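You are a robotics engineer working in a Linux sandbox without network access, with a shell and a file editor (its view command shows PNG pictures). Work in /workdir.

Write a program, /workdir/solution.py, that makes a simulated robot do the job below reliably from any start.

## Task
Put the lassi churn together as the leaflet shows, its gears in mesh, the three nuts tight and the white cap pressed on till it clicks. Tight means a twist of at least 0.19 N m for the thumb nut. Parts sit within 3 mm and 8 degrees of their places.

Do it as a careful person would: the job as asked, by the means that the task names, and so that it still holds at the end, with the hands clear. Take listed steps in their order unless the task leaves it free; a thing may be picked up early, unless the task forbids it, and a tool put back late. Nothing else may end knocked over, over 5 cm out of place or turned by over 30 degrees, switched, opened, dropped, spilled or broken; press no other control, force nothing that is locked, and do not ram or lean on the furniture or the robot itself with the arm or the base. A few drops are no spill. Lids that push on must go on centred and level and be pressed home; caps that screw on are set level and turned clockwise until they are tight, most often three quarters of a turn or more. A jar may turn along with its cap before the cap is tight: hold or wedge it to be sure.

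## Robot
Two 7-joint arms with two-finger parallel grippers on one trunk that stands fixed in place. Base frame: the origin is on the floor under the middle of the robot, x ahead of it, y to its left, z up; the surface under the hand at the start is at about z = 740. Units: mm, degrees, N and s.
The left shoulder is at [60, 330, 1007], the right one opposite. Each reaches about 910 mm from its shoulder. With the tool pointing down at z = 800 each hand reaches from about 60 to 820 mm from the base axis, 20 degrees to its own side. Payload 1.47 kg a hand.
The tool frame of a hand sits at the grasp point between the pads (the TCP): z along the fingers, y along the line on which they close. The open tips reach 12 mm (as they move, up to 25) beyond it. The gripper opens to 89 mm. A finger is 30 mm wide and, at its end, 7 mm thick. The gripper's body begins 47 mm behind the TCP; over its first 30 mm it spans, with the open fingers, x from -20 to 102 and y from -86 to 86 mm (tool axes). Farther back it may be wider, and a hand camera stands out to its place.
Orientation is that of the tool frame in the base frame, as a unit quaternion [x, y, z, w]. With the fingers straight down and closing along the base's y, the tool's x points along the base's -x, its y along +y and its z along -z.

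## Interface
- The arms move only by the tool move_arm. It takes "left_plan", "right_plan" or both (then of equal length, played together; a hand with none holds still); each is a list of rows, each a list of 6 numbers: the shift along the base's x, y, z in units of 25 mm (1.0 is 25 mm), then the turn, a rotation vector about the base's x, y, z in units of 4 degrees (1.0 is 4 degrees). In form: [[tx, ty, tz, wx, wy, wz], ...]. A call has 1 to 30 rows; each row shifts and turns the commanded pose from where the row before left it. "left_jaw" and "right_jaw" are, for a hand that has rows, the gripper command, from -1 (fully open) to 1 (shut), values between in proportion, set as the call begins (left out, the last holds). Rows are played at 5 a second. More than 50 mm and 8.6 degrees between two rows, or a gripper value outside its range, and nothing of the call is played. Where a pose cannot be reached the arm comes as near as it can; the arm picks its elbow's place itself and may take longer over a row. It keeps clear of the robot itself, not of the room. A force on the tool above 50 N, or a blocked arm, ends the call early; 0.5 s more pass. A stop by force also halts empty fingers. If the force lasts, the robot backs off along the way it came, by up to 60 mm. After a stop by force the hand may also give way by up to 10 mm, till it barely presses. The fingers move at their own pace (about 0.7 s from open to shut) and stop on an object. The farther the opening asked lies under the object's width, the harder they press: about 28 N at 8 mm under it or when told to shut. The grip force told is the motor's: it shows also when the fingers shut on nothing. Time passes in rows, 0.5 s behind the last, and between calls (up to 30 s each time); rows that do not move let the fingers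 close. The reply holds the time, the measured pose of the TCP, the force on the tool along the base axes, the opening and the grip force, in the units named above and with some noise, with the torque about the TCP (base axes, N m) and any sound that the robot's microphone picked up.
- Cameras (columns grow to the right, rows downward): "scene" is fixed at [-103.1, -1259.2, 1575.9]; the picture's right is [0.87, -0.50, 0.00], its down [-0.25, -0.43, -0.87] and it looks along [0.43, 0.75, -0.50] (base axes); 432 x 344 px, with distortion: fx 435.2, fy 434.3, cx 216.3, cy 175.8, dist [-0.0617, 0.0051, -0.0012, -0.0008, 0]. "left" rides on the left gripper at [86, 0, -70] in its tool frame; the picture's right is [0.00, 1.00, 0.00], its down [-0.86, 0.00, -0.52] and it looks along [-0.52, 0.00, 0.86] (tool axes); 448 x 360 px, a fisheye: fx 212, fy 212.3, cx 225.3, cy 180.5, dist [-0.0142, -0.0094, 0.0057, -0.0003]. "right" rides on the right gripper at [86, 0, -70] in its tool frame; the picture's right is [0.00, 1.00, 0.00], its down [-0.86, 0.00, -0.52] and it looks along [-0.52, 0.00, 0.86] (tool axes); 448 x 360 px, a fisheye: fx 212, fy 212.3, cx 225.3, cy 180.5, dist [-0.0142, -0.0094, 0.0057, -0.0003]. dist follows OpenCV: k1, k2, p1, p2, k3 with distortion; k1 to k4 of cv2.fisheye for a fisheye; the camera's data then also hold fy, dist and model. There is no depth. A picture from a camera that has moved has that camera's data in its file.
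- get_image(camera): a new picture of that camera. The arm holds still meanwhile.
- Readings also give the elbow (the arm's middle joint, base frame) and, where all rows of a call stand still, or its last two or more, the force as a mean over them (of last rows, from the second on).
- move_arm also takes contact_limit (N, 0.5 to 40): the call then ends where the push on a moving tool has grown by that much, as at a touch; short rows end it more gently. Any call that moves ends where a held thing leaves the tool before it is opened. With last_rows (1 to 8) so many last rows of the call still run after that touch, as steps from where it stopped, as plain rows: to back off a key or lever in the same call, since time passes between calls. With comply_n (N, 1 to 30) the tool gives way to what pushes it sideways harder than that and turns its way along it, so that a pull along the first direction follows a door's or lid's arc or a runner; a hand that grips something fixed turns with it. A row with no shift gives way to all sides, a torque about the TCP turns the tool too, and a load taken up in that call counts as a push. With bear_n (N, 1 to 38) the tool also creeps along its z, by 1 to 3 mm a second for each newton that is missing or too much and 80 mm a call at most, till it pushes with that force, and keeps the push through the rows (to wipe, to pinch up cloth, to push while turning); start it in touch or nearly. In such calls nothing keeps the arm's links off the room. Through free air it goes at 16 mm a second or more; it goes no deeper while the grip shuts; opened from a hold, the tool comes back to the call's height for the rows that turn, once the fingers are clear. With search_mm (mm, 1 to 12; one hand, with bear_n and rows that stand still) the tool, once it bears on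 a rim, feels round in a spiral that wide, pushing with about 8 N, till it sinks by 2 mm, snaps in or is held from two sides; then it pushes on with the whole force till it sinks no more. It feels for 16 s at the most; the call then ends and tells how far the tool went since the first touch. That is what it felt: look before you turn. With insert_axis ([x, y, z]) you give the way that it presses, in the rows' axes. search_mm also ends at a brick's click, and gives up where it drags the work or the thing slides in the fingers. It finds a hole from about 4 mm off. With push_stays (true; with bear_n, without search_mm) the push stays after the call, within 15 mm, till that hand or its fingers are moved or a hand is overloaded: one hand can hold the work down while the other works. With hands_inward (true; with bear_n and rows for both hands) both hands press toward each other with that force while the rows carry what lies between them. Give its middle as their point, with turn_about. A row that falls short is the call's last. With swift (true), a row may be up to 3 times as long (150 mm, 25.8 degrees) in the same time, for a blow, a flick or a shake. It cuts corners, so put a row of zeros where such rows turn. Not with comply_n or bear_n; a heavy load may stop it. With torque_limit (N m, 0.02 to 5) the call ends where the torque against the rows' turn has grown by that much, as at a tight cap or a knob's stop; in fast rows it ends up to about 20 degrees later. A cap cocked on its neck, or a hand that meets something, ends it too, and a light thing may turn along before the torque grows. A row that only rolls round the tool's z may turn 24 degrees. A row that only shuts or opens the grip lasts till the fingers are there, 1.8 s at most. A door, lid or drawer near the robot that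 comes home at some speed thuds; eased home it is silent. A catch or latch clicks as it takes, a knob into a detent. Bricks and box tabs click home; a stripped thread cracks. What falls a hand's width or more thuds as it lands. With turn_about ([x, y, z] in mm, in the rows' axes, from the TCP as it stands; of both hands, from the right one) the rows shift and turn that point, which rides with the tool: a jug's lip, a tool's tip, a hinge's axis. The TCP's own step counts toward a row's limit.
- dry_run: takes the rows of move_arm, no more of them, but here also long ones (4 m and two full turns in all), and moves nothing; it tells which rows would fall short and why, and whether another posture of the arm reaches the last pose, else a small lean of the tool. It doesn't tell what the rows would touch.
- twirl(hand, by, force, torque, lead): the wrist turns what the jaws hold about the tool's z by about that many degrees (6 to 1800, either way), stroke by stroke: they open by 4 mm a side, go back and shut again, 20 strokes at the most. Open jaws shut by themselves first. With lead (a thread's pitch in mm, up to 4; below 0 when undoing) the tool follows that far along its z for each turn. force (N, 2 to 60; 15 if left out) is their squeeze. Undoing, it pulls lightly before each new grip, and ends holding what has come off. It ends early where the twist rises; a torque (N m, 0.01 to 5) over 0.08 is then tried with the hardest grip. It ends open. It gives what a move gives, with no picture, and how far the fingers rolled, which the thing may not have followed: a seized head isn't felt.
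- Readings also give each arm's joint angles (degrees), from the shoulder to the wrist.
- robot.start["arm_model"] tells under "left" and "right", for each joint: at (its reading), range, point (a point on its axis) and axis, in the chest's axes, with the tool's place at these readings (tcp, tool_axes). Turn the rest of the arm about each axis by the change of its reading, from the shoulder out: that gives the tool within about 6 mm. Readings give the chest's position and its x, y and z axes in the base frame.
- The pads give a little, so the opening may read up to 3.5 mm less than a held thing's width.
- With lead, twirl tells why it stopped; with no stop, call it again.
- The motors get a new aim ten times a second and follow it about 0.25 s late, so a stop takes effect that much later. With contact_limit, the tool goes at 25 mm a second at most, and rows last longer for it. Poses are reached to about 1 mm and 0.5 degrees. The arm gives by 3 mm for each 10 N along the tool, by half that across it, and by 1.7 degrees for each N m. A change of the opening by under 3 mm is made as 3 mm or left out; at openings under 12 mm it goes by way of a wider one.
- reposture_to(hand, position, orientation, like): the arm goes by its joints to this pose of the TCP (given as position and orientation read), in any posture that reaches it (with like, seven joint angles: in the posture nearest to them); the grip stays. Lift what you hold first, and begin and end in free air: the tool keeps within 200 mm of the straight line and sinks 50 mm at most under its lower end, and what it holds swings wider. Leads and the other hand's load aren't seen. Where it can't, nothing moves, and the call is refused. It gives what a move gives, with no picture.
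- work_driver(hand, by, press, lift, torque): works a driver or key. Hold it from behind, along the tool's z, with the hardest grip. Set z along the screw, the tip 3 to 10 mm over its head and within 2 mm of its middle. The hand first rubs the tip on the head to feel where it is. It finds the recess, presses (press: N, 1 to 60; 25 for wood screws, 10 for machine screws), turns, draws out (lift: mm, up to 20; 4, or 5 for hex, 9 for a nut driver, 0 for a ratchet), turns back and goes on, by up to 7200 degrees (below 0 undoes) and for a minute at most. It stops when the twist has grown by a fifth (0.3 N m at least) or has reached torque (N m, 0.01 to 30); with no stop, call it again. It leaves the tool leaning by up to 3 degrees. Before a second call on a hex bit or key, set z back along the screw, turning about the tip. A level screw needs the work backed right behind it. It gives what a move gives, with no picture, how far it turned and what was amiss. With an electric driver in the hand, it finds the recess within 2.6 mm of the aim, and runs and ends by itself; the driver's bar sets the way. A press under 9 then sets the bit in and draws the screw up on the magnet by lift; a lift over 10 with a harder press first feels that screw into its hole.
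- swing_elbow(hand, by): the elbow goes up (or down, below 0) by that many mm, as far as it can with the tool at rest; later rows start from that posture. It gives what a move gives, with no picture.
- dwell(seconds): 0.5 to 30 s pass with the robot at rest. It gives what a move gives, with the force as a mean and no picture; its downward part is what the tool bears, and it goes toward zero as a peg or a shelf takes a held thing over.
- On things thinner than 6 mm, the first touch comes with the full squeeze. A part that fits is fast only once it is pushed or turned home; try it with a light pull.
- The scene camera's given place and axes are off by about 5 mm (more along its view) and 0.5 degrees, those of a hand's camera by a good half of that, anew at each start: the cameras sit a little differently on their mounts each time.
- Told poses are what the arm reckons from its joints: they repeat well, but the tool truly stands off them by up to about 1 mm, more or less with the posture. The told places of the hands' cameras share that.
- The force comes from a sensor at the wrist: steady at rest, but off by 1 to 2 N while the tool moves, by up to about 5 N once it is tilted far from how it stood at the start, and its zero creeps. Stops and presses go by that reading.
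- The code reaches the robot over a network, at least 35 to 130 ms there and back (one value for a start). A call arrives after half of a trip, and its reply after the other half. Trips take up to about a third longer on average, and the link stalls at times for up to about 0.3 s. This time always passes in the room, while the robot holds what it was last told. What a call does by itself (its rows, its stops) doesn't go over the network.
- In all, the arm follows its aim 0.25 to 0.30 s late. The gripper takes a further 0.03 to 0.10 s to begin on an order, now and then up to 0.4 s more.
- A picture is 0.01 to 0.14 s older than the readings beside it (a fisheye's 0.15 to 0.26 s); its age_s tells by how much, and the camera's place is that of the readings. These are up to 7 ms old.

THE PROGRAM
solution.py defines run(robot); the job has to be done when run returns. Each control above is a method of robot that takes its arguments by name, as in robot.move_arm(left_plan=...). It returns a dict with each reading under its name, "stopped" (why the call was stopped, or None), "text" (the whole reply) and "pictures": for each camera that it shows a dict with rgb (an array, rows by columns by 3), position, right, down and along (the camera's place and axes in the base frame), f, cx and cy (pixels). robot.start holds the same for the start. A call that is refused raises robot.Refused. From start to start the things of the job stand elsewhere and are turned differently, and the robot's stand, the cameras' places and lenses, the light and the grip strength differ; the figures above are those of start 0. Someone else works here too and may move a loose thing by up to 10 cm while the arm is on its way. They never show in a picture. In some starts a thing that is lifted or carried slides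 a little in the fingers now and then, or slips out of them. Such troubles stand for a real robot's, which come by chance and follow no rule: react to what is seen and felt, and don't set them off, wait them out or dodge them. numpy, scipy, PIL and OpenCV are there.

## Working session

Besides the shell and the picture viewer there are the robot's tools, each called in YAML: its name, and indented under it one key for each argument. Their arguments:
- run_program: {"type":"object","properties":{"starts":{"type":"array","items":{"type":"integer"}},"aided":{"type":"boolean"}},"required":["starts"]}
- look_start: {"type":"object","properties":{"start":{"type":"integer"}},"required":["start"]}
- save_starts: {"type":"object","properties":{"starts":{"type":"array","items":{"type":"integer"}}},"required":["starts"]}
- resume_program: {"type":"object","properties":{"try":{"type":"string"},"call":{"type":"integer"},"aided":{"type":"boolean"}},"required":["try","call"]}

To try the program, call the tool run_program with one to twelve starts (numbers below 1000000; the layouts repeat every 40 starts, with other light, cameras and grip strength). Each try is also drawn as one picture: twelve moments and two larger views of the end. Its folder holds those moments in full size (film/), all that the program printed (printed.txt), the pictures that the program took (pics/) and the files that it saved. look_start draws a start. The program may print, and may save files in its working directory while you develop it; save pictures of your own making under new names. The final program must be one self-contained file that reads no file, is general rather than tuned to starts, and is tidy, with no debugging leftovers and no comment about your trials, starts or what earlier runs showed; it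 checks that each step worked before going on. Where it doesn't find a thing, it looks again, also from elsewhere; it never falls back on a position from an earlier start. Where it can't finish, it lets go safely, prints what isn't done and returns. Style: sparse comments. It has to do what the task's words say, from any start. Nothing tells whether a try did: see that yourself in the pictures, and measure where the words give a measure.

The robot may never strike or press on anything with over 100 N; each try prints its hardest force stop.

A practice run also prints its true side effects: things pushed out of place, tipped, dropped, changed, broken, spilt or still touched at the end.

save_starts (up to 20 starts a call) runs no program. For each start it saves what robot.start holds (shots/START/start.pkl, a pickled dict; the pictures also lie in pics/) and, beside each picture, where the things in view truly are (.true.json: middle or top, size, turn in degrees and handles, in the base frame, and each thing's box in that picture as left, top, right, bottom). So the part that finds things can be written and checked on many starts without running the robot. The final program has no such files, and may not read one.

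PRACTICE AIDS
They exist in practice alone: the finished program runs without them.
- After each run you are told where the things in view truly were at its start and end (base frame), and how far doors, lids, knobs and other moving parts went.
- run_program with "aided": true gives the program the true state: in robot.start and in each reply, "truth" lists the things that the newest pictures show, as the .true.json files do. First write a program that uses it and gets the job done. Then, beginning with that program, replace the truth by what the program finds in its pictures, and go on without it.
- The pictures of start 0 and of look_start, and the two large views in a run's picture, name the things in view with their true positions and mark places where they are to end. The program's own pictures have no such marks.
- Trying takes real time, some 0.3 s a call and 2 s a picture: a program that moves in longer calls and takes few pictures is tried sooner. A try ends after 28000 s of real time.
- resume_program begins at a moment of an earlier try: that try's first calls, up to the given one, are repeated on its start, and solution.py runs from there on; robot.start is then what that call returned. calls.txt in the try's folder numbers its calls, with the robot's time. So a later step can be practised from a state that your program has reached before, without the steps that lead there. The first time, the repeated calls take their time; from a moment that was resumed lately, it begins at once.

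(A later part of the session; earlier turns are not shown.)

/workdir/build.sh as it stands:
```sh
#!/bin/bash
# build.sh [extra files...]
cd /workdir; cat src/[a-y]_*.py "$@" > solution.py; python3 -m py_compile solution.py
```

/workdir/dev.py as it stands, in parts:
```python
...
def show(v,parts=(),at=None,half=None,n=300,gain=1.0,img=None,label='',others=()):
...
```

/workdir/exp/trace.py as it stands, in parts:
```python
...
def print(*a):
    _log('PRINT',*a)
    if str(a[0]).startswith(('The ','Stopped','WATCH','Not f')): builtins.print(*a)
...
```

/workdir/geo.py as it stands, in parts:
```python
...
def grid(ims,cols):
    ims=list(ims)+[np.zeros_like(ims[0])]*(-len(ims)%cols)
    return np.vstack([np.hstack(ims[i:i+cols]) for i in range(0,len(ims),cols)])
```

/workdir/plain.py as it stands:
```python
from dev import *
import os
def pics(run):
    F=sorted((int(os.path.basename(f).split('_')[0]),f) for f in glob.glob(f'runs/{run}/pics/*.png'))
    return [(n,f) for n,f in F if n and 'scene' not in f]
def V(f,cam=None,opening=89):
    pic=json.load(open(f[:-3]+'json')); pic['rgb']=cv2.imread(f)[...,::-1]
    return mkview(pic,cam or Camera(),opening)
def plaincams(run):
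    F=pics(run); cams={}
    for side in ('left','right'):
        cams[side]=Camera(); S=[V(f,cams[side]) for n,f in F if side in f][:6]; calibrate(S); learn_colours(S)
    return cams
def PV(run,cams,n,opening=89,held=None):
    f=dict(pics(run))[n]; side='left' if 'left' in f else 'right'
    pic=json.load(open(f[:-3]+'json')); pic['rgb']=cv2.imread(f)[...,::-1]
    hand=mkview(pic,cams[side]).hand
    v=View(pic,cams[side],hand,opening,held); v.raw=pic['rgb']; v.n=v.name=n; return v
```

```bash
cd /workdir && python - <<'E'
import glob,re,collections
for d in sorted(glob.glob('runs/03[157]_start*')):
    k=None; cur=None
    for l in open(d+'/trace.txt'):
        l=re.sub(' +',' ',l.strip())
        if '======== ' in l: k=l.split('======== ')[1].split(' real')[0]
        elif ' insert [' in l: cur=[]
        elif cur is not None and 'lower =>' in l: cur.append(l.split('=> ')[1].split()[0])
        elif cur is not None and 'measure_held =>' in l: cur.append('M')
        elif cur is not None and 'insert =>' in l:
            if len(cur)>3+(k in('star','sleeve','deck')) or 'False' in l: print(d[5:],k,l.split()[-1],' '.join(cur))
            cur=None
E
sed -n 1,48p src/d_view.py; ls shots | head -3; sed -n 1,60p exp/drop.py
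```

```text
031_start176 cover True 16.2 M 15.7 0.7
031_start176 crank True 11.2 M 11.2 11.0 0.7
031_start179 crank True 14.4 M 14.4 13.8 13.6 14.5 13.9 14.3 13.6 13.7 13.4 14.6 13.5 13.5 2.9
031_start182 cover True 13.9 M 14.1 -0.1
031_start183 crank True 9.1 M 9.0 8.7 -0.1
031_start187 crank True 16.2 M 16.3 9.2 8.7 -0.3
031_start188 middle gear True 11.9 M 11.9 -0.2
031_start188 crank True 11.2 M 11.2 11.4 0.4
031_start190 spacer True 19.6 M 19.5 1.6
031_start190 crank True 17.4 M 17.4 9.2 9.1 -0.1
031_start190 cap True 4.9 M 4.9 5.1 5.6 5.4 1.1
031_start191 deck True -0.7 10.4 M 10.4 1.5
035_start184 middle gear True 13.4 M 13.3 1.4
035_start184 spacer True 34.6 M 34.4 3.4
035_start184 crank True 19.3 M 14.2 14.2 3.5
035_start184 cap False 8.8 M 8.7 8.8 9.1 9.3 7.9 7.7 7.8 8.1 9.1 9.7 9.7 9.1 8.3 7.8 7.6 7.1 7.3 7.5
035_start184 cap False 8.3 M 8.9 8.8 9.3 9.2 7.9 7.5 7.9 8.3 9.1 9.3 9.6 8.9 8.3 7.8 7.4 7.2 7.4 7.7
035_start184 cap False 9.0 M 7.3 6.9 7.6 7.4 6.3 6.2 6.2 7.0 7.8 7.7 7.9 7.5 6.6 6.4 6.0 6.0 6.1 6.2
035_start185 deck True -1.1 10.0 M 9.4 1.0
035_start185 middle gear True 13.1 M 12.8 1.6
035_start185 crank True 11.8 M 11.8 11.7 0.9
035_start186 middle gear True 13.0 M 13.3 0.3
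035_start186 crank True 12.6 M 12.5 12.5 12.2 12.3 11.7 12.8 12.1 13.2 11.7 11.2 1.1
035_start194 crank True 11.7 M 11.7 11.6 1.4
035_start196 middle gear True 13.2 M 13.2 1.5
035_start196 crank True 11.5 M 11.5 11.0 0.4
035_start199 deck True -0.8 12.6 M 11.6 1.8
035_start199 spacer True 32.6 M 32.7 1.5
035_start199 crank True 11.0 M 11.0 10.8 10.2 11.4 9.8 11.1 10.1 10.0 9.6 1.7 1.6
035_start199 cap True 5.2 M 5.1 6.2 6.3 6.2 5.1 0.7
035_start202 spacer True 32.5 M 32.4 1.1
035_start202 crank True 10.7 M 10.7 10.6 10.1 11.2 9.9 10.6 9.5 10.2 9.5 10.3 10.4 0.6 0.4
035_start205 middle gear True 12.6 M 12.7 1.9
035_start205 spacer True 19.2 M 19.1 1.4
035_start205 crank True 10.1 M 10.3 10.3 0.1
035_start205 cap True 4.3 M 4.2 6.0 6.2 0.9
035_start213 middle gear True 13.0 M 12.7 1.3
035_start213 spacer True 19.3 M 19.2 1.7
035_start213 crank True 12.4 M 12.4 12.2 2.6
037_start200 crank True 18.0 M 18.0 11.0 11.2 10.5 10.6 10.9 11.0 9.9 11.0 10.9 10.9 10.0 10.0 9.6 9.8 9.7 8.9 1.3
037_start203 middle gear True 12.8 M 12.7 1.4
037_start203 crank True 11.7 M 11.6 11.4 1.0
037_start204 crank True 11.3 M 11.4 11.4 10.9 0.1 0.1
037_start207 crank True 11.7 M 12.7 12.6 2.1
037_start210 crank True 13.5 M 11.6 11.5 10.6 11.5 11.3 11.5 10.5 11.1 10.2 10.5 10.1 11.0 9.9 10.3 9.3 10.5 9.8 9.4 -0.6
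037_start212 crank True 11.9 M 11.7 11.9 1.0
037_start215 crank True 10.6 M 10.5 10.4 -0.2
037_start221 spacer True 34.3 M 34.3 1.4
037_start233 deck True -0.4 12.4 M 12.3 0.8
037_start233 spacer True 33.5 M 33.4 1.4
037_start237 crank True 13.3 M 12.6 11.8 2.2
# ---------------------------------------------------------------- the hand's shape

# Stretches of an open finger's outline as its camera sees it: from, to, outward.
FINGER_OUTLINE = [((-14, 44.3, -30), (-14, 44.3, 5), (0, -1, 0)), ((-10, 44.5, 10.6), (10, 44.5, 10.6), (0, 0, 1.5)),
                  ((15, 47.5, 10.9), (15, 51, 10.9), (0, 0, 1.4)), ((15, 52.2, 0), (15, 52.2, 8), (0, 1, 0))]


def tip_reach(opening):
    """How far the finger tips stand beyond the TCP."""
    return np.sqrt(55.0 ** 2 - (opening / 2 - 9) ** 2) - 30.0


def finger_boxes(opening):
    tip, inner = tip_reach(opening), opening / 2
    boxes = []
    for thick, start, end in (8, tip - 10, tip), (11, tip - 26, tip - 10), (15, tip - 42, tip - 26), (30, -47, tip - 42):
        boxes.append(((-15, inner, start), (15, inner + thick, end)))
        boxes.append(((-15, -inner - thick, start), (15, -inner, end)))
    return np.array(boxes, float)


def body_boxes(opening):
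    """The fingers' links, the body, the wrist, and the camera with its arm and its plug."""
    half = 56 + 0.35 * opening
    return np.array([((-8, -half, -77), (8, -16, -33)), ((-8, 16, -77), (8, half, -33)), ((-23, -55, -77), (28, 55, -47)),
                     ((-36, -55, -150), (38, 55, -77)), ((-48, -48, -290), (48, 48, -150)), ((68, -22, -95), (104, 22, -58)),
                     ((38, -12, -135), (85, 12, -85)), ((-66, -25, -130), (-36, 25, -82))], float)


def screening_boxes(opening):
    """What of the hand may stand in its camera's view."""
    return np.r_[finger_boxes(opening), body_boxes(opening)[:3] + [[-11, 0, 0], [11, 0, 0]]]


# ---------------------------------------------------------------- pictures

TABLE, BOARD = 740.0, 750.0
# Mean and spread of lightness, warmth and redness, all measured from the table's own.
COLOURS = {
    'table': ((0, 0, 0), (0.17, 0.04, 0.014)), 'wood': ((-0.15, 0.53, 0), (0.2, 0.08, 0.02)),
    'white': ((0.2, 0.04, 0.04), (0.25, 0.05, 0.015)), 'cream': ((0.15, 0.11, 0.03), (0.22, 0.035, 0.014)),
    'steel': ((-0.35, 0, 0.025), (0.25, 0.05, 0.018)), 'black': ((-1.3, 0.12, 0.04), (0.35, 0.16, 0.04)),
    'brown': ((-0.65, 0.68, 0.1), (0.35, 0.13, 0.03)), 'orange': ((-0.6, 1.25, 0.09), (0.4, 0.25, 0.07)),
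    'brass': ((-0.6, 1.1, -0.23), (0.5, 0.28, 0.1)), 'red': ((-0.6, 0.85, 0.58), (0.4, 0.25, 0.2)),
    'green': ((-0.6, -0.1, -0.6), (0.4, 0.17, 0.22)), 'blue': ((-0.6, -0.85, 0), (0.4, 0.3, 0.07)),
    'blend': ((-0.2, 0.27, 0.005), (0.3, 0.12, 0.025)), 'glass': ((-0.15, -0.08, 0.025), (0.22, 0.05, 0.018)),
}

0
1
10


STEPS=STEPS[:17]
_TAB={(384.2, 75.2, 1087.7, 351.8, -300.5, 1104.8): [('shaft', '10')], (446.3, 214.9, 1006.1, 438.6, -148.8, 1009.9): [('shaft', '40')], (384.8, 72.0, 1105.0, 444.8, -335.2, 1038.6): [('shaft', '125')], (457.9, 67.4, 998.2, 434.2, -310.1, 1027.3): [('cover', '50')], (424.8, 183.6, 1013.1, 411.7, -211.7, 1031.4): [('shaft', '55'), ('deck', '170')]}
_pick=Worker.pick_up
def _pick2(s,arm,part,grip):
    _pick(s,arm,part,grip)
    key=np.r_[s.robot.start['left_position'],s.robot.start['right_position']]; k=min(_TAB,key=lambda k:np.linalg.norm(key-k)); todo=_TAB[k]
    name=part.kind+(str(len(s.bench.fitted(part.kind))+1) if part.kind in COUNT else '')
    if np.linalg.norm(key-k)>3 or not todo or todo[0][0]!=name: return
    where=todo.pop(0)[1]; c=s.bench.pot.middle; o=apply(arm.origin,part.shape.middle); d=apart(o,c)
    xy=c+(o-c)*min(float(where)/d,1); low=apply(arm.aim@arm.held.pose,part.shape.hull)[:,2].min()
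    z=max(apply(p.pose,p.shape.hull)[:,2].max() for p in s.bench.built)+18
    s.travel(arm,shift(*(xy-o)[:2],z-low)@arm.aim); _log('LET GO ON PURPOSE',name,where)
    arm.set_fingers(arm.opening+12); arm.set_fingers(0); s.check_hold(arm)
Worker.pick_up=_pick2
_see=Assembler.see_through
def _see2(s,kind):
    _see(s,kind)
    key=np.r_[s.robot.start['left_position'],s.robot.start['right_position']]
    if not _TAB[min(_TAB,key=lambda k:np.linalg.norm(key-k))]: raise Mishap('harness done')
Assembler.see_through=_see2
LIMIT=3000
```

```bash
cd /workdir && ./build.sh && python lint.py; awk 'length>136' solution.py | wc -l; grep -n -i -E "trace|watchdog|harness|open\(|pickle|imwrite|truth|_once" solution.py | head; python -c "import solution; print('ok')"; rm -rf bak_042; cp -r src bak_042; cp solution.py solution_042.py; diff -r bak_038 src
```

```text
unused arg let_go self
unused arg measure_held self
unused arg prove_tight self
136 2450
0
ok
diff -r bak_038/e_find.py src/e_find.py
254a255,263
> def find_leaning(pot, views):
>     """Finds the shaft where it leans on the pot's wall, its foot caught in the mouth of the bush."""
>     shape = SHAPES['shaft']
>     starts = [pot.pose @ turn(z=yaw) @ shift(z=25.5) @ turn(y=54) for yaw in range(0, 360, 3)]
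>     starts.sort(key=lambda start: -evidence(shape, start, views, None, [pot]))
>     poses = [fit(shape, start, views, (2, 2, 2, 2, 2, 2), None, [pot])[0] for start in starts[:12]]
>     return best_of((pose, evidence(shape, pose, views, None, [pot])) for pose in poses)
> 
> 
diff -r bak_038/f_bench.py src/f_bench.py
120c120,124
<             if part.kind == 'shaft' and tilt_of(pose) < 60:
---
>             if part.kind == 'shaft' and self.in_pot(middle):
>                 leaning, score = find_leaning(self.pot, views)
>                 if score > max(0.36, there * evidence(part.shape, pose, views, None, [self.pot])):
>                     pose, there = leaning, True
>             if part.kind == 'shaft' and tilt_of(pose) < 30:
210a215,219
> 
>     def shaft_toppled(self, views):
>         """Whether the shaft, with nothing on it yet, no longer stands in its bush."""
>         last = self.built[-1]
>         return last.kind == 'shaft' and evidence(last.shape, last.pose, views, None, [self.pot]) < 0.45
diff -r bak_038/j_job.py src/j_job.py
523c523,524
<             if bench.measure_churn(views):
---
>             there = bench.measure_churn(views)
>             if there and not bench.shaft_toppled(views):
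525a527,529
>             if there:
>                 self.miss(bench.built.pop())
>                 raise Mishap('the shaft has fallen over')
540c544
<         swings = (0, -6, 6) if held.shape.radius > 45 else (0,)
---
>         swings = (0, -6, 6) if held.kind in (*PLATES, 'crank') else (0,)
```

run_program:
  starts: [313,246,277,253,235,216,218,219,220,222]
  aided: false

```text
start 313: the program ran to its end; ended at 1697 s after 980 calls; force stops 0; side effects: none; picture: runs/042_start313/film.png
truly, at the start (base frame, mm): churn pot middle [503.0, 64.0, 788.0], turned 24.0 degrees; whisk shaft middle [654.0, -133.0, 801.0], turned -90.0 degrees; whisk star middle [695.0, -240.0, 757.0], turned -99.0 degrees; whisk star middle [721.0, -345.0, 752.0], turned -56.0 degrees; whisk sleeve middle [358.0, -231.0, 750.0], turned -80.0 degrees; gear deck middle [604.0, 343.0, 772.0], turned -91.0 degrees; small gear middle [600.0, -149.0, 757.0], turned -120.0 degrees; middle gear middle [372.0, -161.0, 754.0], turned -154.0 degrees; large gear middle [534.0, -355.0, 776.0], turned 143.0 degrees; cover spacer middle [553.0, -208.0, 758.0], turned -93.0 degrees; cover spacer middle [462.0, -284.0, 758.0], turned 93.0 degrees; cover spacer middle [574.0, -264.0, 758.0], turned 99.0 degrees; gear cover middle [367.0, 463.0, 758.0], turned -33.0 degrees; churn crank middle [407.0, 272.0, 769.0], turned -48.0 degrees; thumb nut middle [415.0, -275.0, 757.0], turned -112.0 degrees; thumb nut middle [414.0, -321.0, 757.0], turned 169.0 degrees
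truly, at the end (base frame, mm): churn pot middle [503.0, 64.0, 788.0], turned 24.0 degrees; gear deck middle [503.0, 64.0, 841.0], turned -156.0 degrees; small gear middle [503.0, 64.0, 837.0], turned 22.0 degrees; middle gear middle [499.0, 31.0, 837.0], turned 61.0 degrees; large gear middle [456.0, 44.0, 856.0], turned -160.0 degrees; cover spacer middle [546.0, 50.0, 838.0], turned -96.0 degrees; gear cover middle [489.0, 60.0, 854.0], turned -157.0 degrees; churn crank middle [444.0, 76.0, 881.0], turned 110.0 degrees; thumb nut middle [546.0, 50.0, 857.0], turned -122.0 degrees; thumb nut middle [464.0, 104.0, 857.0], turned 156.0 degrees; thumb nut middle [467.0, -4.0, 857.0], turned -134.0 degrees; crank cap middle [456.0, 44.0, 883.0], turned 30.0 degrees; deck board middle [532.0, 344.0, 749.0], turned -91.0 degrees
The churn is put together.

start 246: the program ran to its end; ended at 1429 s after 846 calls; force stops 0; side effects: none; picture: runs/042_start246/film.png
truly, at the start (base frame, mm): churn pot middle [567.0, 166.0, 788.0], turned -88.0 degrees; whisk shaft middle [610.0, -20.0, 801.0], turned -90.0 degrees; whisk star middle [701.0, -134.0, 747.0], turned 101.0 degrees; whisk star middle [630.0, -221.0, 757.0], turned -9.0 degrees; whisk sleeve middle [486.0, -205.0, 758.0], turned 32.0 degrees; gear deck middle [565.0, 444.0, 772.0], turned -88.0 degrees; small gear middle [438.0, -236.0, 757.0], turned 95.0 degrees; middle gear middle [502.0, -90.0, 757.0], turned -145.0 degrees; large gear middle [532.0, -9.0, 776.0], turned 178.0 degrees; cover spacer middle [350.0, -212.0, 758.0], turned -47.0 degrees; cover spacer middle [392.0, -181.0, 758.0], turned 180.0 degrees; cover spacer middle [477.0, 5.0, 758.0], turned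 44.0 degrees; gear cover middle [375.0, 405.0, 758.0], turned 174.0 degrees; churn crank middle [373.0, 270.0, 762.0], turned -95.0 degrees; thumb nut middle [500.0, -154.0, 757.0], turned 22.0 degrees; thumb nut middle [418.0, -77.0, 757.0], turned -109.0 degrees
truly, at the end (base frame, mm): churn pot middle [492.0, 138.0, 788.0], turned -88.0 degrees; gear deck middle [492.0, 139.0, 841.0], turned -88.0 degrees; small gear middle [492.0, 139.0, 837.0], turned -177.0 degrees; middle gear middle [521.0, 124.0, 837.0], turned 140.0 degrees; large gear middle [493.0, 88.0, 856.0], turned -175.0 degrees; cover spacer middle [521.0, 174.0, 838.0], turned 178.0 degrees; gear cover middle [490.0, 126.0, 854.0], turned -89.0 degrees; churn crank middle [459.0, 85.0, 881.0], turned -175.0 degrees; thumb nut middle [521.0, 174.0, 857.0], turned 8.0 degrees; thumb nut middle [541.0, 80.0, 857.0], turned -121.0 degrees; thumb nut middle [440.0, 117.0, 857.0], turned 110.0 degrees; crank cap middle [493.0, 88.0, 883.0], turned 37.0 degrees; deck board middle [493.0, 442.0, 749.0], turned -88.0 degrees
The churn is put together.

start 277: the program ran to its end; ended at 1580 s after 945 calls; force stops 0; side effects: none; picture: runs/042_start277/film.png
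truly, at the start (base frame, mm): churn pot middle [499.0, 70.0, 788.0], turned -166.0 degrees; whisk shaft middle [660.0, -120.0, 801.0], turned -90.0 degrees; whisk star middle [753.0, -256.0, 747.0], turned 47.0 degrees; whisk star middle [660.0, -305.0, 757.0], turned -90.0 degrees; whisk sleeve middle [461.0, -77.0, 758.0], turned 125.0 degrees; gear deck middle [606.0, 377.0, 772.0], turned -92.0 degrees; small gear middle [520.0, -71.0, 756.0], turned 93.0 degrees; middle gear middle [580.0, -200.0, 757.0], turned -90.0 degrees; large gear middle [575.0, -300.0, 776.0], turned -90.0 degrees; cover spacer middle [390.0, -219.0, 758.0], turned 103.0 degrees; cover spacer middle [388.0, -259.0, 758.0], turned -50.0 degrees; cover spacer middle [690.0, -372.0, 748.0], turned -25.0 degrees; gear cover middle [446.0, 456.0, 766.0], turned -92.0 degrees; churn crank middle [423.0, 222.0, 751.0], turned 12.0 degrees; thumb nut middle [389.0, -107.0, 757.0], turned 68.0 degrees; thumb nut middle [390.0, -158.0, 757.0], turned -136.0 degrees
truly, at the end (base frame, mm): churn pot middle [498.0, 70.0, 788.0], turned -165.0 degrees; whisk shaft middle [498.0, 70.0, 795.0], turned -76.0 degrees; gear deck middle [498.0, 70.0, 841.0], turned -166.0 degrees; small gear middle [498.0, 70.0, 837.0], turned -76.0 degrees; middle gear middle [489.0, 38.0, 837.0], turned -112.0 degrees; large gear middle [448.0, 58.0, 856.0], turned -79.0 degrees; cover spacer middle [539.0, 50.0, 838.0], turned 104.0 degrees; cover spacer middle [452.0, 9.0, 838.0], turned 0.0 degrees; gear cover middle [484.0, 69.0, 854.0], turned -165.0 degrees; churn crank middle [440.0, 91.0, 881.0], turned 103.0 degrees; thumb nut middle [465.0, 116.0, 857.0], turned 63.0 degrees; thumb nut middle [452.0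, 9.0, 857.0], turned -145.0 degrees; thumb nut middle [538.0, 50.0, 857.0], turned 99.0 degrees; deck board middle [534.0, 379.0, 749.0], turned -92.0 degrees
deck: the deck has slid in the fingers
The churn is put together.

start 253: the program ran to its end; ended at 1596 s after 974 calls; force stops 0; side effects: none; picture: runs/042_start253/film.png
truly, at the start (base frame, mm): churn pot middle [543.0, 60.0, 788.0], turned -89.0 degrees; whisk shaft middle [610.0, -120.0, 801.0], turned -90.0 degrees; whisk star middle [680.0, -253.0, 752.0], turned -161.0 degrees; whisk star middle [609.0, -344.0, 757.0], turned -73.0 degrees; whisk sleeve middle [364.0, -253.0, 758.0], turned 62.0 degrees; gear deck middle [549.0, 402.0, 772.0], turned -101.0 degrees; small gear middle [361.0, -64.0, 753.0], turned 103.0 degrees; middle gear middle [512.0, -207.0, 757.0], turned 3.0 degrees; large gear middle [523.0, -126.0, 776.0], turned 97.0 degrees; cover spacer middle [469.0, -124.0, 758.0], turned -86.0 degrees; cover spacer middle [344.0, -167.0, 758.0], turned -91.0 degrees; cover spacer middle [325.0, -125.0, 748.0], turned -81.0 degrees; gear cover middle [340.0, 458.0, 763.0], turned -38.0 degrees; churn crank middle [369.0, 142.0, 751.0], turned 10.0 degrees; thumb nut middle [425.0, -291.0, 757.0], turned 100.0 degrees; thumb nut middle [329.0, -354.0, 751.0], turned -72.0 degrees
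truly, at the end (base frame, mm): churn pot middle [543.0, 56.0, 788.0], turned -92.0 degrees; whisk shaft middle [543.0, 56.0, 795.0], turned -92.0 degrees; gear deck middle [543.0, 56.0, 841.0], turned -93.0 degrees; small gear middle [543.0, 56.0, 837.0], turned 88.0 degrees; middle gear middle [571.0, 39.0, 837.0], turned 36.0 degrees; large gear middle [541.0, 5.0, 856.0], turned 85.0 degrees; cover spacer middle [574.0, 89.0, 838.0], turned -61.0 degrees; cover spacer middle [491.0, 39.0, 838.0], turned -83.0 degrees; gear cover middle [541.0, 43.0, 854.0], turned -93.0 degrees; churn crank middle [506.0, 8.0, 881.0], turned 175.0 degrees; thumb nut middle [575.0, 89.0, 857.0], turned 52.0 degrees; thumb nut middle [490.0, 38.0, 857.0], turned -58.0 degrees; thumb nut middle [588.0, -6.0, 857.0], turned -134.0 degrees; crank cap middle [541.0, 5.0, 883.0], turned 93.0 degrees; deck board middle [481.0, 337.0, 749.0], turned -90.0 degrees; gear board middle [495.0, -220.0, 756.0], turned -90.0 degrees
small gear: the fingers missed the small gear
small gear: the fingers missed the small gear
middle gear: the middle gear slipped out of the fingers
nut: the nut slipped out of the fingers
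The churn is put together.

start 235: the program ran to its end; ended at 2085 s after 1237 calls; force stops 0; side effects: none; picture: runs/042_start235/film.png
truly, at the start (base frame, mm): churn pot middle [645.0, 10.0, 788.0], turned -90.0 degrees; whisk shaft middle [710.0, -170.0, 801.0], turned -90.0 degrees; whisk star middle [763.0, -272.0, 755.0], turned 24.0 degrees; whisk star middle [796.0, -367.0, 747.0], turned -2.0 degrees; whisk sleeve middle [512.0, -165.0, 758.0], turned -96.0 degrees; gear deck middle [656.0, 316.0, 772.0], turned -87.0 degrees; small gear middle [495.0, -232.0, 757.0], turned 92.0 degrees; middle gear middle [620.0, -139.0, 757.0], turned -30.0 degrees; large gear middle [625.0, -350.0, 776.0], turned -90.0 degrees; cover spacer middle [417.0, -326.0, 747.0], turned -85.0 degrees; cover spacer middle [562.0, -359.0, 758.0], turned -107.0 degrees; cover spacer middle [558.0, -235.0, 758.0], turned 15.0 degrees; gear cover middle [452.0, 472.0, 756.0], turned -102.0 degrees; churn crank middle [461.0, 78.0, 756.0], turned 33.0 degrees; thumb nut middle [432.0, -127.0, 751.0], turned -156.0 degrees; thumb nut middle [425.0, -288.0, 750.0], turned -98.0 degrees
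truly, at the end (base frame, mm): churn pot middle [610.0, 5.0, 788.0], turned -90.0 degrees; gear deck middle [611.0, 5.0, 841.0], turned -90.0 degrees; small gear middle [610.0, 5.0, 837.0], turned -175.0 degrees; middle gear middle [639.0, -11.0, 837.0], turned 43.0 degrees; large gear middle [610.0, -45.0, 856.0], turned -94.0 degrees; cover spacer middle [558.0, -14.0, 838.0], turned -84.0 degrees; cover spacer middle [659.0, -54.0, 838.0], turned -67.0 degrees; cover spacer middle [640.0, 40.0, 838.0], turned 19.0 degrees; gear cover middle [609.0, -8.0, 854.0], turned -90.0 degrees; churn crank middle [576.0, -43.0, 881.0], turned 176.0 degrees; thumb nut middle [559.0, -15.0, 857.0], turned 179.0 degrees; thumb nut middle [659.0, -54.0, 857.0], turned 35.0 degrees; crank cap middle [610.0, -45.0, 883.0], turned 52.0 degrees; deck board middle [584.0, 312.0, 749.0], turned -87.0 degrees
sleeve: the sleeve slipped out of the fingers
nut: the nut slipped out of the fingers
The churn is put together.

start 216: the program ran to its end; ended at 1345 s after 826 calls; force stops 0; side effects: none; picture: runs/042_start216/film.png
truly, at the start (base frame, mm): churn pot middle [576.0, 14.0, 788.0], turned 169.0 degrees; whisk shaft middle [660.0, -170.0, 801.0], turned -90.0 degrees; whisk star middle [755.0, -273.0, 747.0], turned 1.0 degrees; whisk star middle [747.0, -382.0, 747.0], turned 54.0 degrees; whisk sleeve middle [485.0, -382.0, 758.0], turned -98.0 degrees; gear deck middle [608.0, 312.0, 772.0], turned -88.0 degrees; small gear middle [461.0, -176.0, 757.0], turned -102.0 degrees; middle gear middle [525.0, -154.0, 757.0], turned 90.0 degrees; large gear middle [563.0, -362.0, 776.0], turned -14.0 degrees; cover spacer middle [463.0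, -317.0, 758.0], turned -157.0 degrees; cover spacer middle [412.0, -314.0, 758.0], turned 41.0 degrees; cover spacer middle [590.0, -297.0, 758.0], turned -134.0 degrees; gear cover middle [427.0, 442.0, 762.0], turned -171.0 degrees; churn crank middle [423.0, 190.0, 769.0], turned 62.0 degrees; thumb nut middle [375.0, -260.0, 749.0], turned -57.0 degrees; thumb nut middle [480.0, -237.0, 757.0], turned -23.0 degrees
truly, at the end (base frame, mm): churn pot middle [576.0, 15.0, 788.0], turned 169.0 degrees; whisk shaft middle [576.0, 15.0, 795.0], turned -100.0 degrees; gear deck middle [576.0, 15.0, 841.0], turned 169.0 degrees; small gear middle [576.0, 15.0, 837.0], turned 80.0 degrees; middle gear middle [555.0, -9.0, 837.0], turned 125.0 degrees; large gear middle [527.0, 25.0, 856.0], turned -18.0 degrees; cover spacer middle [604.0, -21.0, 838.0], turned -138.0 degrees; gear cover middle [564.0, 20.0, 854.0], turned 168.0 degrees; churn crank middle [537.0, 58.0, 881.0], turned 72.0 degrees; thumb nut middle [508.0, -20.0, 857.0], turned -65.0 degrees; thumb nut middle [604.0, -21.0, 857.0], turned -18.0 degrees; thumb nut middle [567.0, 70.0, 857.0], turned 143.0 degrees; deck board middle [536.0, 309.0, 749.0], turned -88.0 degrees; gear board middle [545.0, -270.0, 756.0], turned -90.0 degrees
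The churn is put together.

start 218: the program ran to its end; ended at 1460 s after 898 calls; force stops 0; side effects: none; picture: runs/042_start218/film.png
truly, at the start (base frame, mm): churn pot middle [669.0, 162.0, 788.0], turned -90.0 degrees; whisk shaft middle [760.0, -20.0, 801.0], turned -90.0 degrees; whisk star middle [821.0, -118.0, 753.0], turned -78.0 degrees; whisk star middle [823.0, -211.0, 753.0], turned 47.0 degrees; whisk sleeve middle [533.0, 8.0, 758.0], turned -82.0 degrees; gear deck middle [732.0, 500.0, 772.0], turned 92.0 degrees; small gear middle [645.0, -3.0, 757.0], turned -141.0 degrees; middle gear middle [687.0, -73.0, 757.0], turned 119.0 degrees; large gear middle [676.0, -166.0, 776.0], turned -92.0 degrees; cover spacer middle [503.0, -167.0, 758.0], turned 170.0 degrees; cover spacer middle [551.0, -131.0, 758.0], turned 85.0 degrees; cover spacer middle [496.0, -68.0, 758.0], turned -89.0 degrees; gear cover middle [537.0, 495.0, 766.0], turned 179.0 degrees; churn crank middle [575.0, 339.0, 767.0], turned -66.0 degrees; thumb nut middle [477.0, -5.0, 751.0], turned -30.0 degrees; thumb nut middle [557.0, -31.0, 757.0], turned -4.0 degrees
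truly, at the end (base frame, mm): churn pot middle [563.0, 135.0, 788.0], turned -89.0 degrees; whisk shaft middle [564.0, 135.0, 795.0], turned -25.0 degrees; gear deck middle [564.0, 135.0, 841.0], turned -89.0 degrees; small gear middle [564.0, 135.0, 837.0], turned -110.0 degrees; middle gear middle [592.0, 119.0, 837.0], turned 110.0 degrees; large gear middle [564.0, 84.0, 856.0], turned -96.0 degrees; cover spacer middle [593.0, 170.0, 838.0], turned -176.0 degrees; gear cover middle [562.0, 122.0, 854.0], turned -89.0 degrees; churn crank middle [530.0, 88.0, 881.0], turned 174.0 degrees; thumb nut middle [593.0, 170.0, 857.0], turned -18.0 degrees; thumb nut middle [613.0, 76.0, 857.0], turned 126.0 degrees; crank cap middle [564.0, 84.0, 883.0], turned -43.0 degrees; deck board middle [650.0, 440.0, 749.0], turned -90.0 degrees
The churn is put together.

start 219: the program ran to its end; ended at 1407 s after 848 calls; force stops 0; side effects: none; picture: runs/042_start219/film.png
truly, at the start (base frame, mm): churn pot middle [508.0, 109.0, 788.0], turned -19.0 degrees; whisk shaft middle [660.0, -70.0, 801.0], turned -90.0 degrees; whisk star middle [760.0, -192.0, 747.0], turned -157.0 degrees; whisk star middle [649.0, -278.0, 757.0], turned 7.0 degrees; whisk sleeve middle [503.0, -248.0, 758.0], turned 162.0 degrees; gear deck middle [617.0, 396.0, 772.0], turned -92.0 degrees; small gear middle [592.0, -45.0, 757.0], turned -42.0 degrees; middle gear middle [401.0, -87.0, 757.0], turned 75.0 degrees; large gear middle [370.0, -292.0, 772.0], turned -99.0 degrees; cover spacer middle [590.0, -232.0, 758.0], turned 78.0 degrees; cover spacer middle [523.0, -290.0, 758.0], turned -94.0 degrees; cover spacer middle [505.0, -203.0, 758.0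], turned 58.0 degrees; gear cover middle [424.0, 538.0, 762.0], turned 79.0 degrees; churn crank middle [492.0, 294.0, 766.0], turned 85.0 degrees; thumb nut middle [437.0, -235.0, 757.0], turned 90.0 degrees; thumb nut middle [536.0, -84.0, 757.0], turned -103.0 degrees
truly, at the end (base frame, mm): churn pot middle [508.0, 109.0, 788.0], turned -19.0 degrees; whisk shaft middle [508.0, 109.0, 795.0], turned -19.0 degrees; gear deck middle [507.0, 110.0, 841.0], turned 161.0 degrees; small gear middle [508.0, 109.0, 837.0], turned 71.0 degrees; middle gear middle [482.0, 87.0, 837.0], turned 62.0 degrees; large gear middle [459.0, 126.0, 856.0], turned -111.0 degrees; cover spacer middle [435.0, 84.0, 838.0], turned 147.0 degrees; cover spacer middle [530.0, 71.0, 838.0], turned 96.0 degrees; gear cover middle [495.0, 116.0, 854.0], turned 161.0 degrees; churn crank middle [471.0, 158.0, 881.0], turned 69.0 degrees; thumb nut middle [505.0, 165.0, 857.0], turned 82.0 degrees; thumb nut middle [435.0, 84.0, 857.0], turned -111.0 degrees; thumb nut middle [530.0, 70.0, 857.0], turned 170.0 degrees; crank cap middle [459.0, 126.0, 883.0], turned 155.0 degrees; deck board middle [545.0, 398.0, 749.0], turned -92.0 degrees
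spacer: the spacer slipped out of the fingers
The churn is put together.

start 220: the program ran to its end; ended at 1399 s after 870 calls; force stops 0; side effects: none; picture: runs/042_start220/film.png
truly, at the start (base frame, mm): churn pot middle [675.0, 67.0, 788.0], turned -89.0 degrees; whisk shaft middle [754.0, -107.0, 801.0], turned -89.0 degrees; whisk star middle [859.0, -229.0, 747.0], turned -101.0 degrees; whisk star middle [830.0, -318.0, 752.0], turned -1.0 degrees; whisk sleeve middle [487.0, -286.0, 758.0], turned -172.0 degrees; gear deck middle [709.0, 365.0, 772.0], turned -87.0 degrees; small gear middle [546.0, -227.0, 757.0], turned 73.0 degrees; middle gear middle [675.0, -189.0, 757.0], turned -89.0 degrees; large gear middle [653.0, -325.0, 776.0], turned 102.0 degrees; cover spacer middle [624.0, -198.0, 758.0], turned 166.0 degrees; cover spacer middle [630.0, -121.0, 758.0], turned 39.0 degrees; cover spacer middle [651.0, -262.0, 758.0], turned 180.0 degrees; gear cover middle [512.0, 481.0, 764.0], turned 56.0 degrees; churn crank middle [523.0, 271.0, 766.0], turned -108.0 degrees; thumb nut middle [524.0, -165.0, 757.0], turned 138.0 degrees; thumb nut middle [576.0, -159.0, 757.0], turned 104.0 degrees
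truly, at the end (base frame, mm): churn pot middle [592.0, 33.0, 788.0], turned -89.0 degrees; gear deck middle [591.0, 33.0, 841.0], turned -89.0 degrees; small gear middle [592.0, 33.0, 837.0], turned -177.0 degrees; middle gear middle [620.0, 18.0, 837.0], turned -102.0 degrees; large gear middle [592.0, -18.0, 856.0], turned 84.0 degrees; cover spacer middle [621.0, 67.0, 838.0], turned -175.0 degrees; gear cover middle [589.0, 19.0, 854.0], turned -89.0 degrees; churn crank middle [558.0, -14.0, 881.0], turned 174.0 degrees; thumb nut middle [641.0, -26.0, 857.0], turned 131.0 degrees; thumb nut middle [621.0, 68.0, 857.0], turned 86.0 degrees; thumb nut middle [540.0, 12.0, 857.0], turned 162.0 degrees; crank cap middle [592.0, -18.0, 883.0], turned -180.0 degrees; deck board middle [637.0, 362.0, 749.0], turned -87.0 degrees
The churn is put together.

start 222: the program ran to its end; ended at 1581 s after 924 calls; force stops 0; side effects: none; picture: runs/042_start222/film.png
truly, at the start (base frame, mm): churn pot middle [636.0, 105.0, 788.0], turned -89.0 degrees; whisk shaft middle [710.0, -70.0, 801.0], turned -90.0 degrees; whisk star middle [719.0, -165.0, 757.0], turned 38.0 degrees; whisk star middle [783.0, -303.0, 752.0], turned -96.0 degrees; whisk sleeve middle [575.0, -183.0, 758.0], turned 87.0 degrees; gear deck middle [656.0, 432.0, 772.0], turned -91.0 degrees; small gear middle [630.0, -70.0, 757.0], turned -90.0 degrees; middle gear middle [630.0, -150.0, 757.0], turned -90.0 degrees; large gear middle [625.0, -250.0, 776.0], turned -90.0 degrees; cover spacer middle [427.0, -281.0, 748.0], turned -21.0 degrees; cover spacer middle [588.0, -27.0, 758.0], turned 174.0 degrees; cover spacer middle [561.0, -300.0, 758.0],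 turned 164.0 degrees; gear cover middle [475.0, 549.0, 768.0], turned 158.0 degrees; churn crank middle [455.0, 319.0, 766.0], turned -99.0 degrees; thumb nut middle [506.0, -109.0, 757.0], turned -29.0 degrees; thumb nut middle [436.0, -150.0, 757.0], turned 58.0 degrees
truly, at the end (base frame, mm): churn pot middle [532.0, 99.0, 788.0], turned -88.0 degrees; gear deck middle [532.0, 99.0, 841.0], turned -88.0 degrees; small gear middle [532.0, 99.0, 837.0], turned -4.0 degrees; middle gear middle [562.0, 84.0, 837.0], turned -57.0 degrees; large gear middle [534.0, 48.0, 856.0], turned -87.0 degrees; cover spacer middle [582.0, 41.0, 838.0], turned -141.0 degrees; cover spacer middle [561.0, 134.0, 838.0], turned 166.0 degrees; gear cover middle [530.0, 86.0, 854.0], turned -88.0 degrees; churn crank middle [499.0, 47.0, 881.0], turned -177.0 degrees; thumb nut middle [561.0, 134.0, 857.0], turned -46.0 degrees; thumb nut middle [481.0, 78.0, 857.0], turned 47.0 degrees; thumb nut middle [582.0, 41.0, 857.0], turned -32.0 degrees; crank cap middle [534.0, 48.0, 883.0], turned 46.0 degrees; deck board middle [584.0, 433.0, 749.0], turned -91.0 degrees
The churn is put together.
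```

```bash
cd /workdir; python - <<'E'
from plain import *
ims=[]
for s,c in ((313,(503,64)),(246,(492,139)),(277,(498,70)),(253,(543,56)),(235,(610,5)),(216,(576,15)),(218,(564,135)),(219,(508,109)),(220,(592,33)),(222,(532,99))):
    F=pics(f'042_start{s}')
    for n,f in (F[-2],F[-1]):
        ims.append(show(V(f),[],at=[*c,850],half=85,n=380,gain=1.2,label=f'{s} #{n}'))
grid(ims[1::2]+ims[0::2],5)
E
cmp solution.py solution_042.py && echo same
```

```text
same
```

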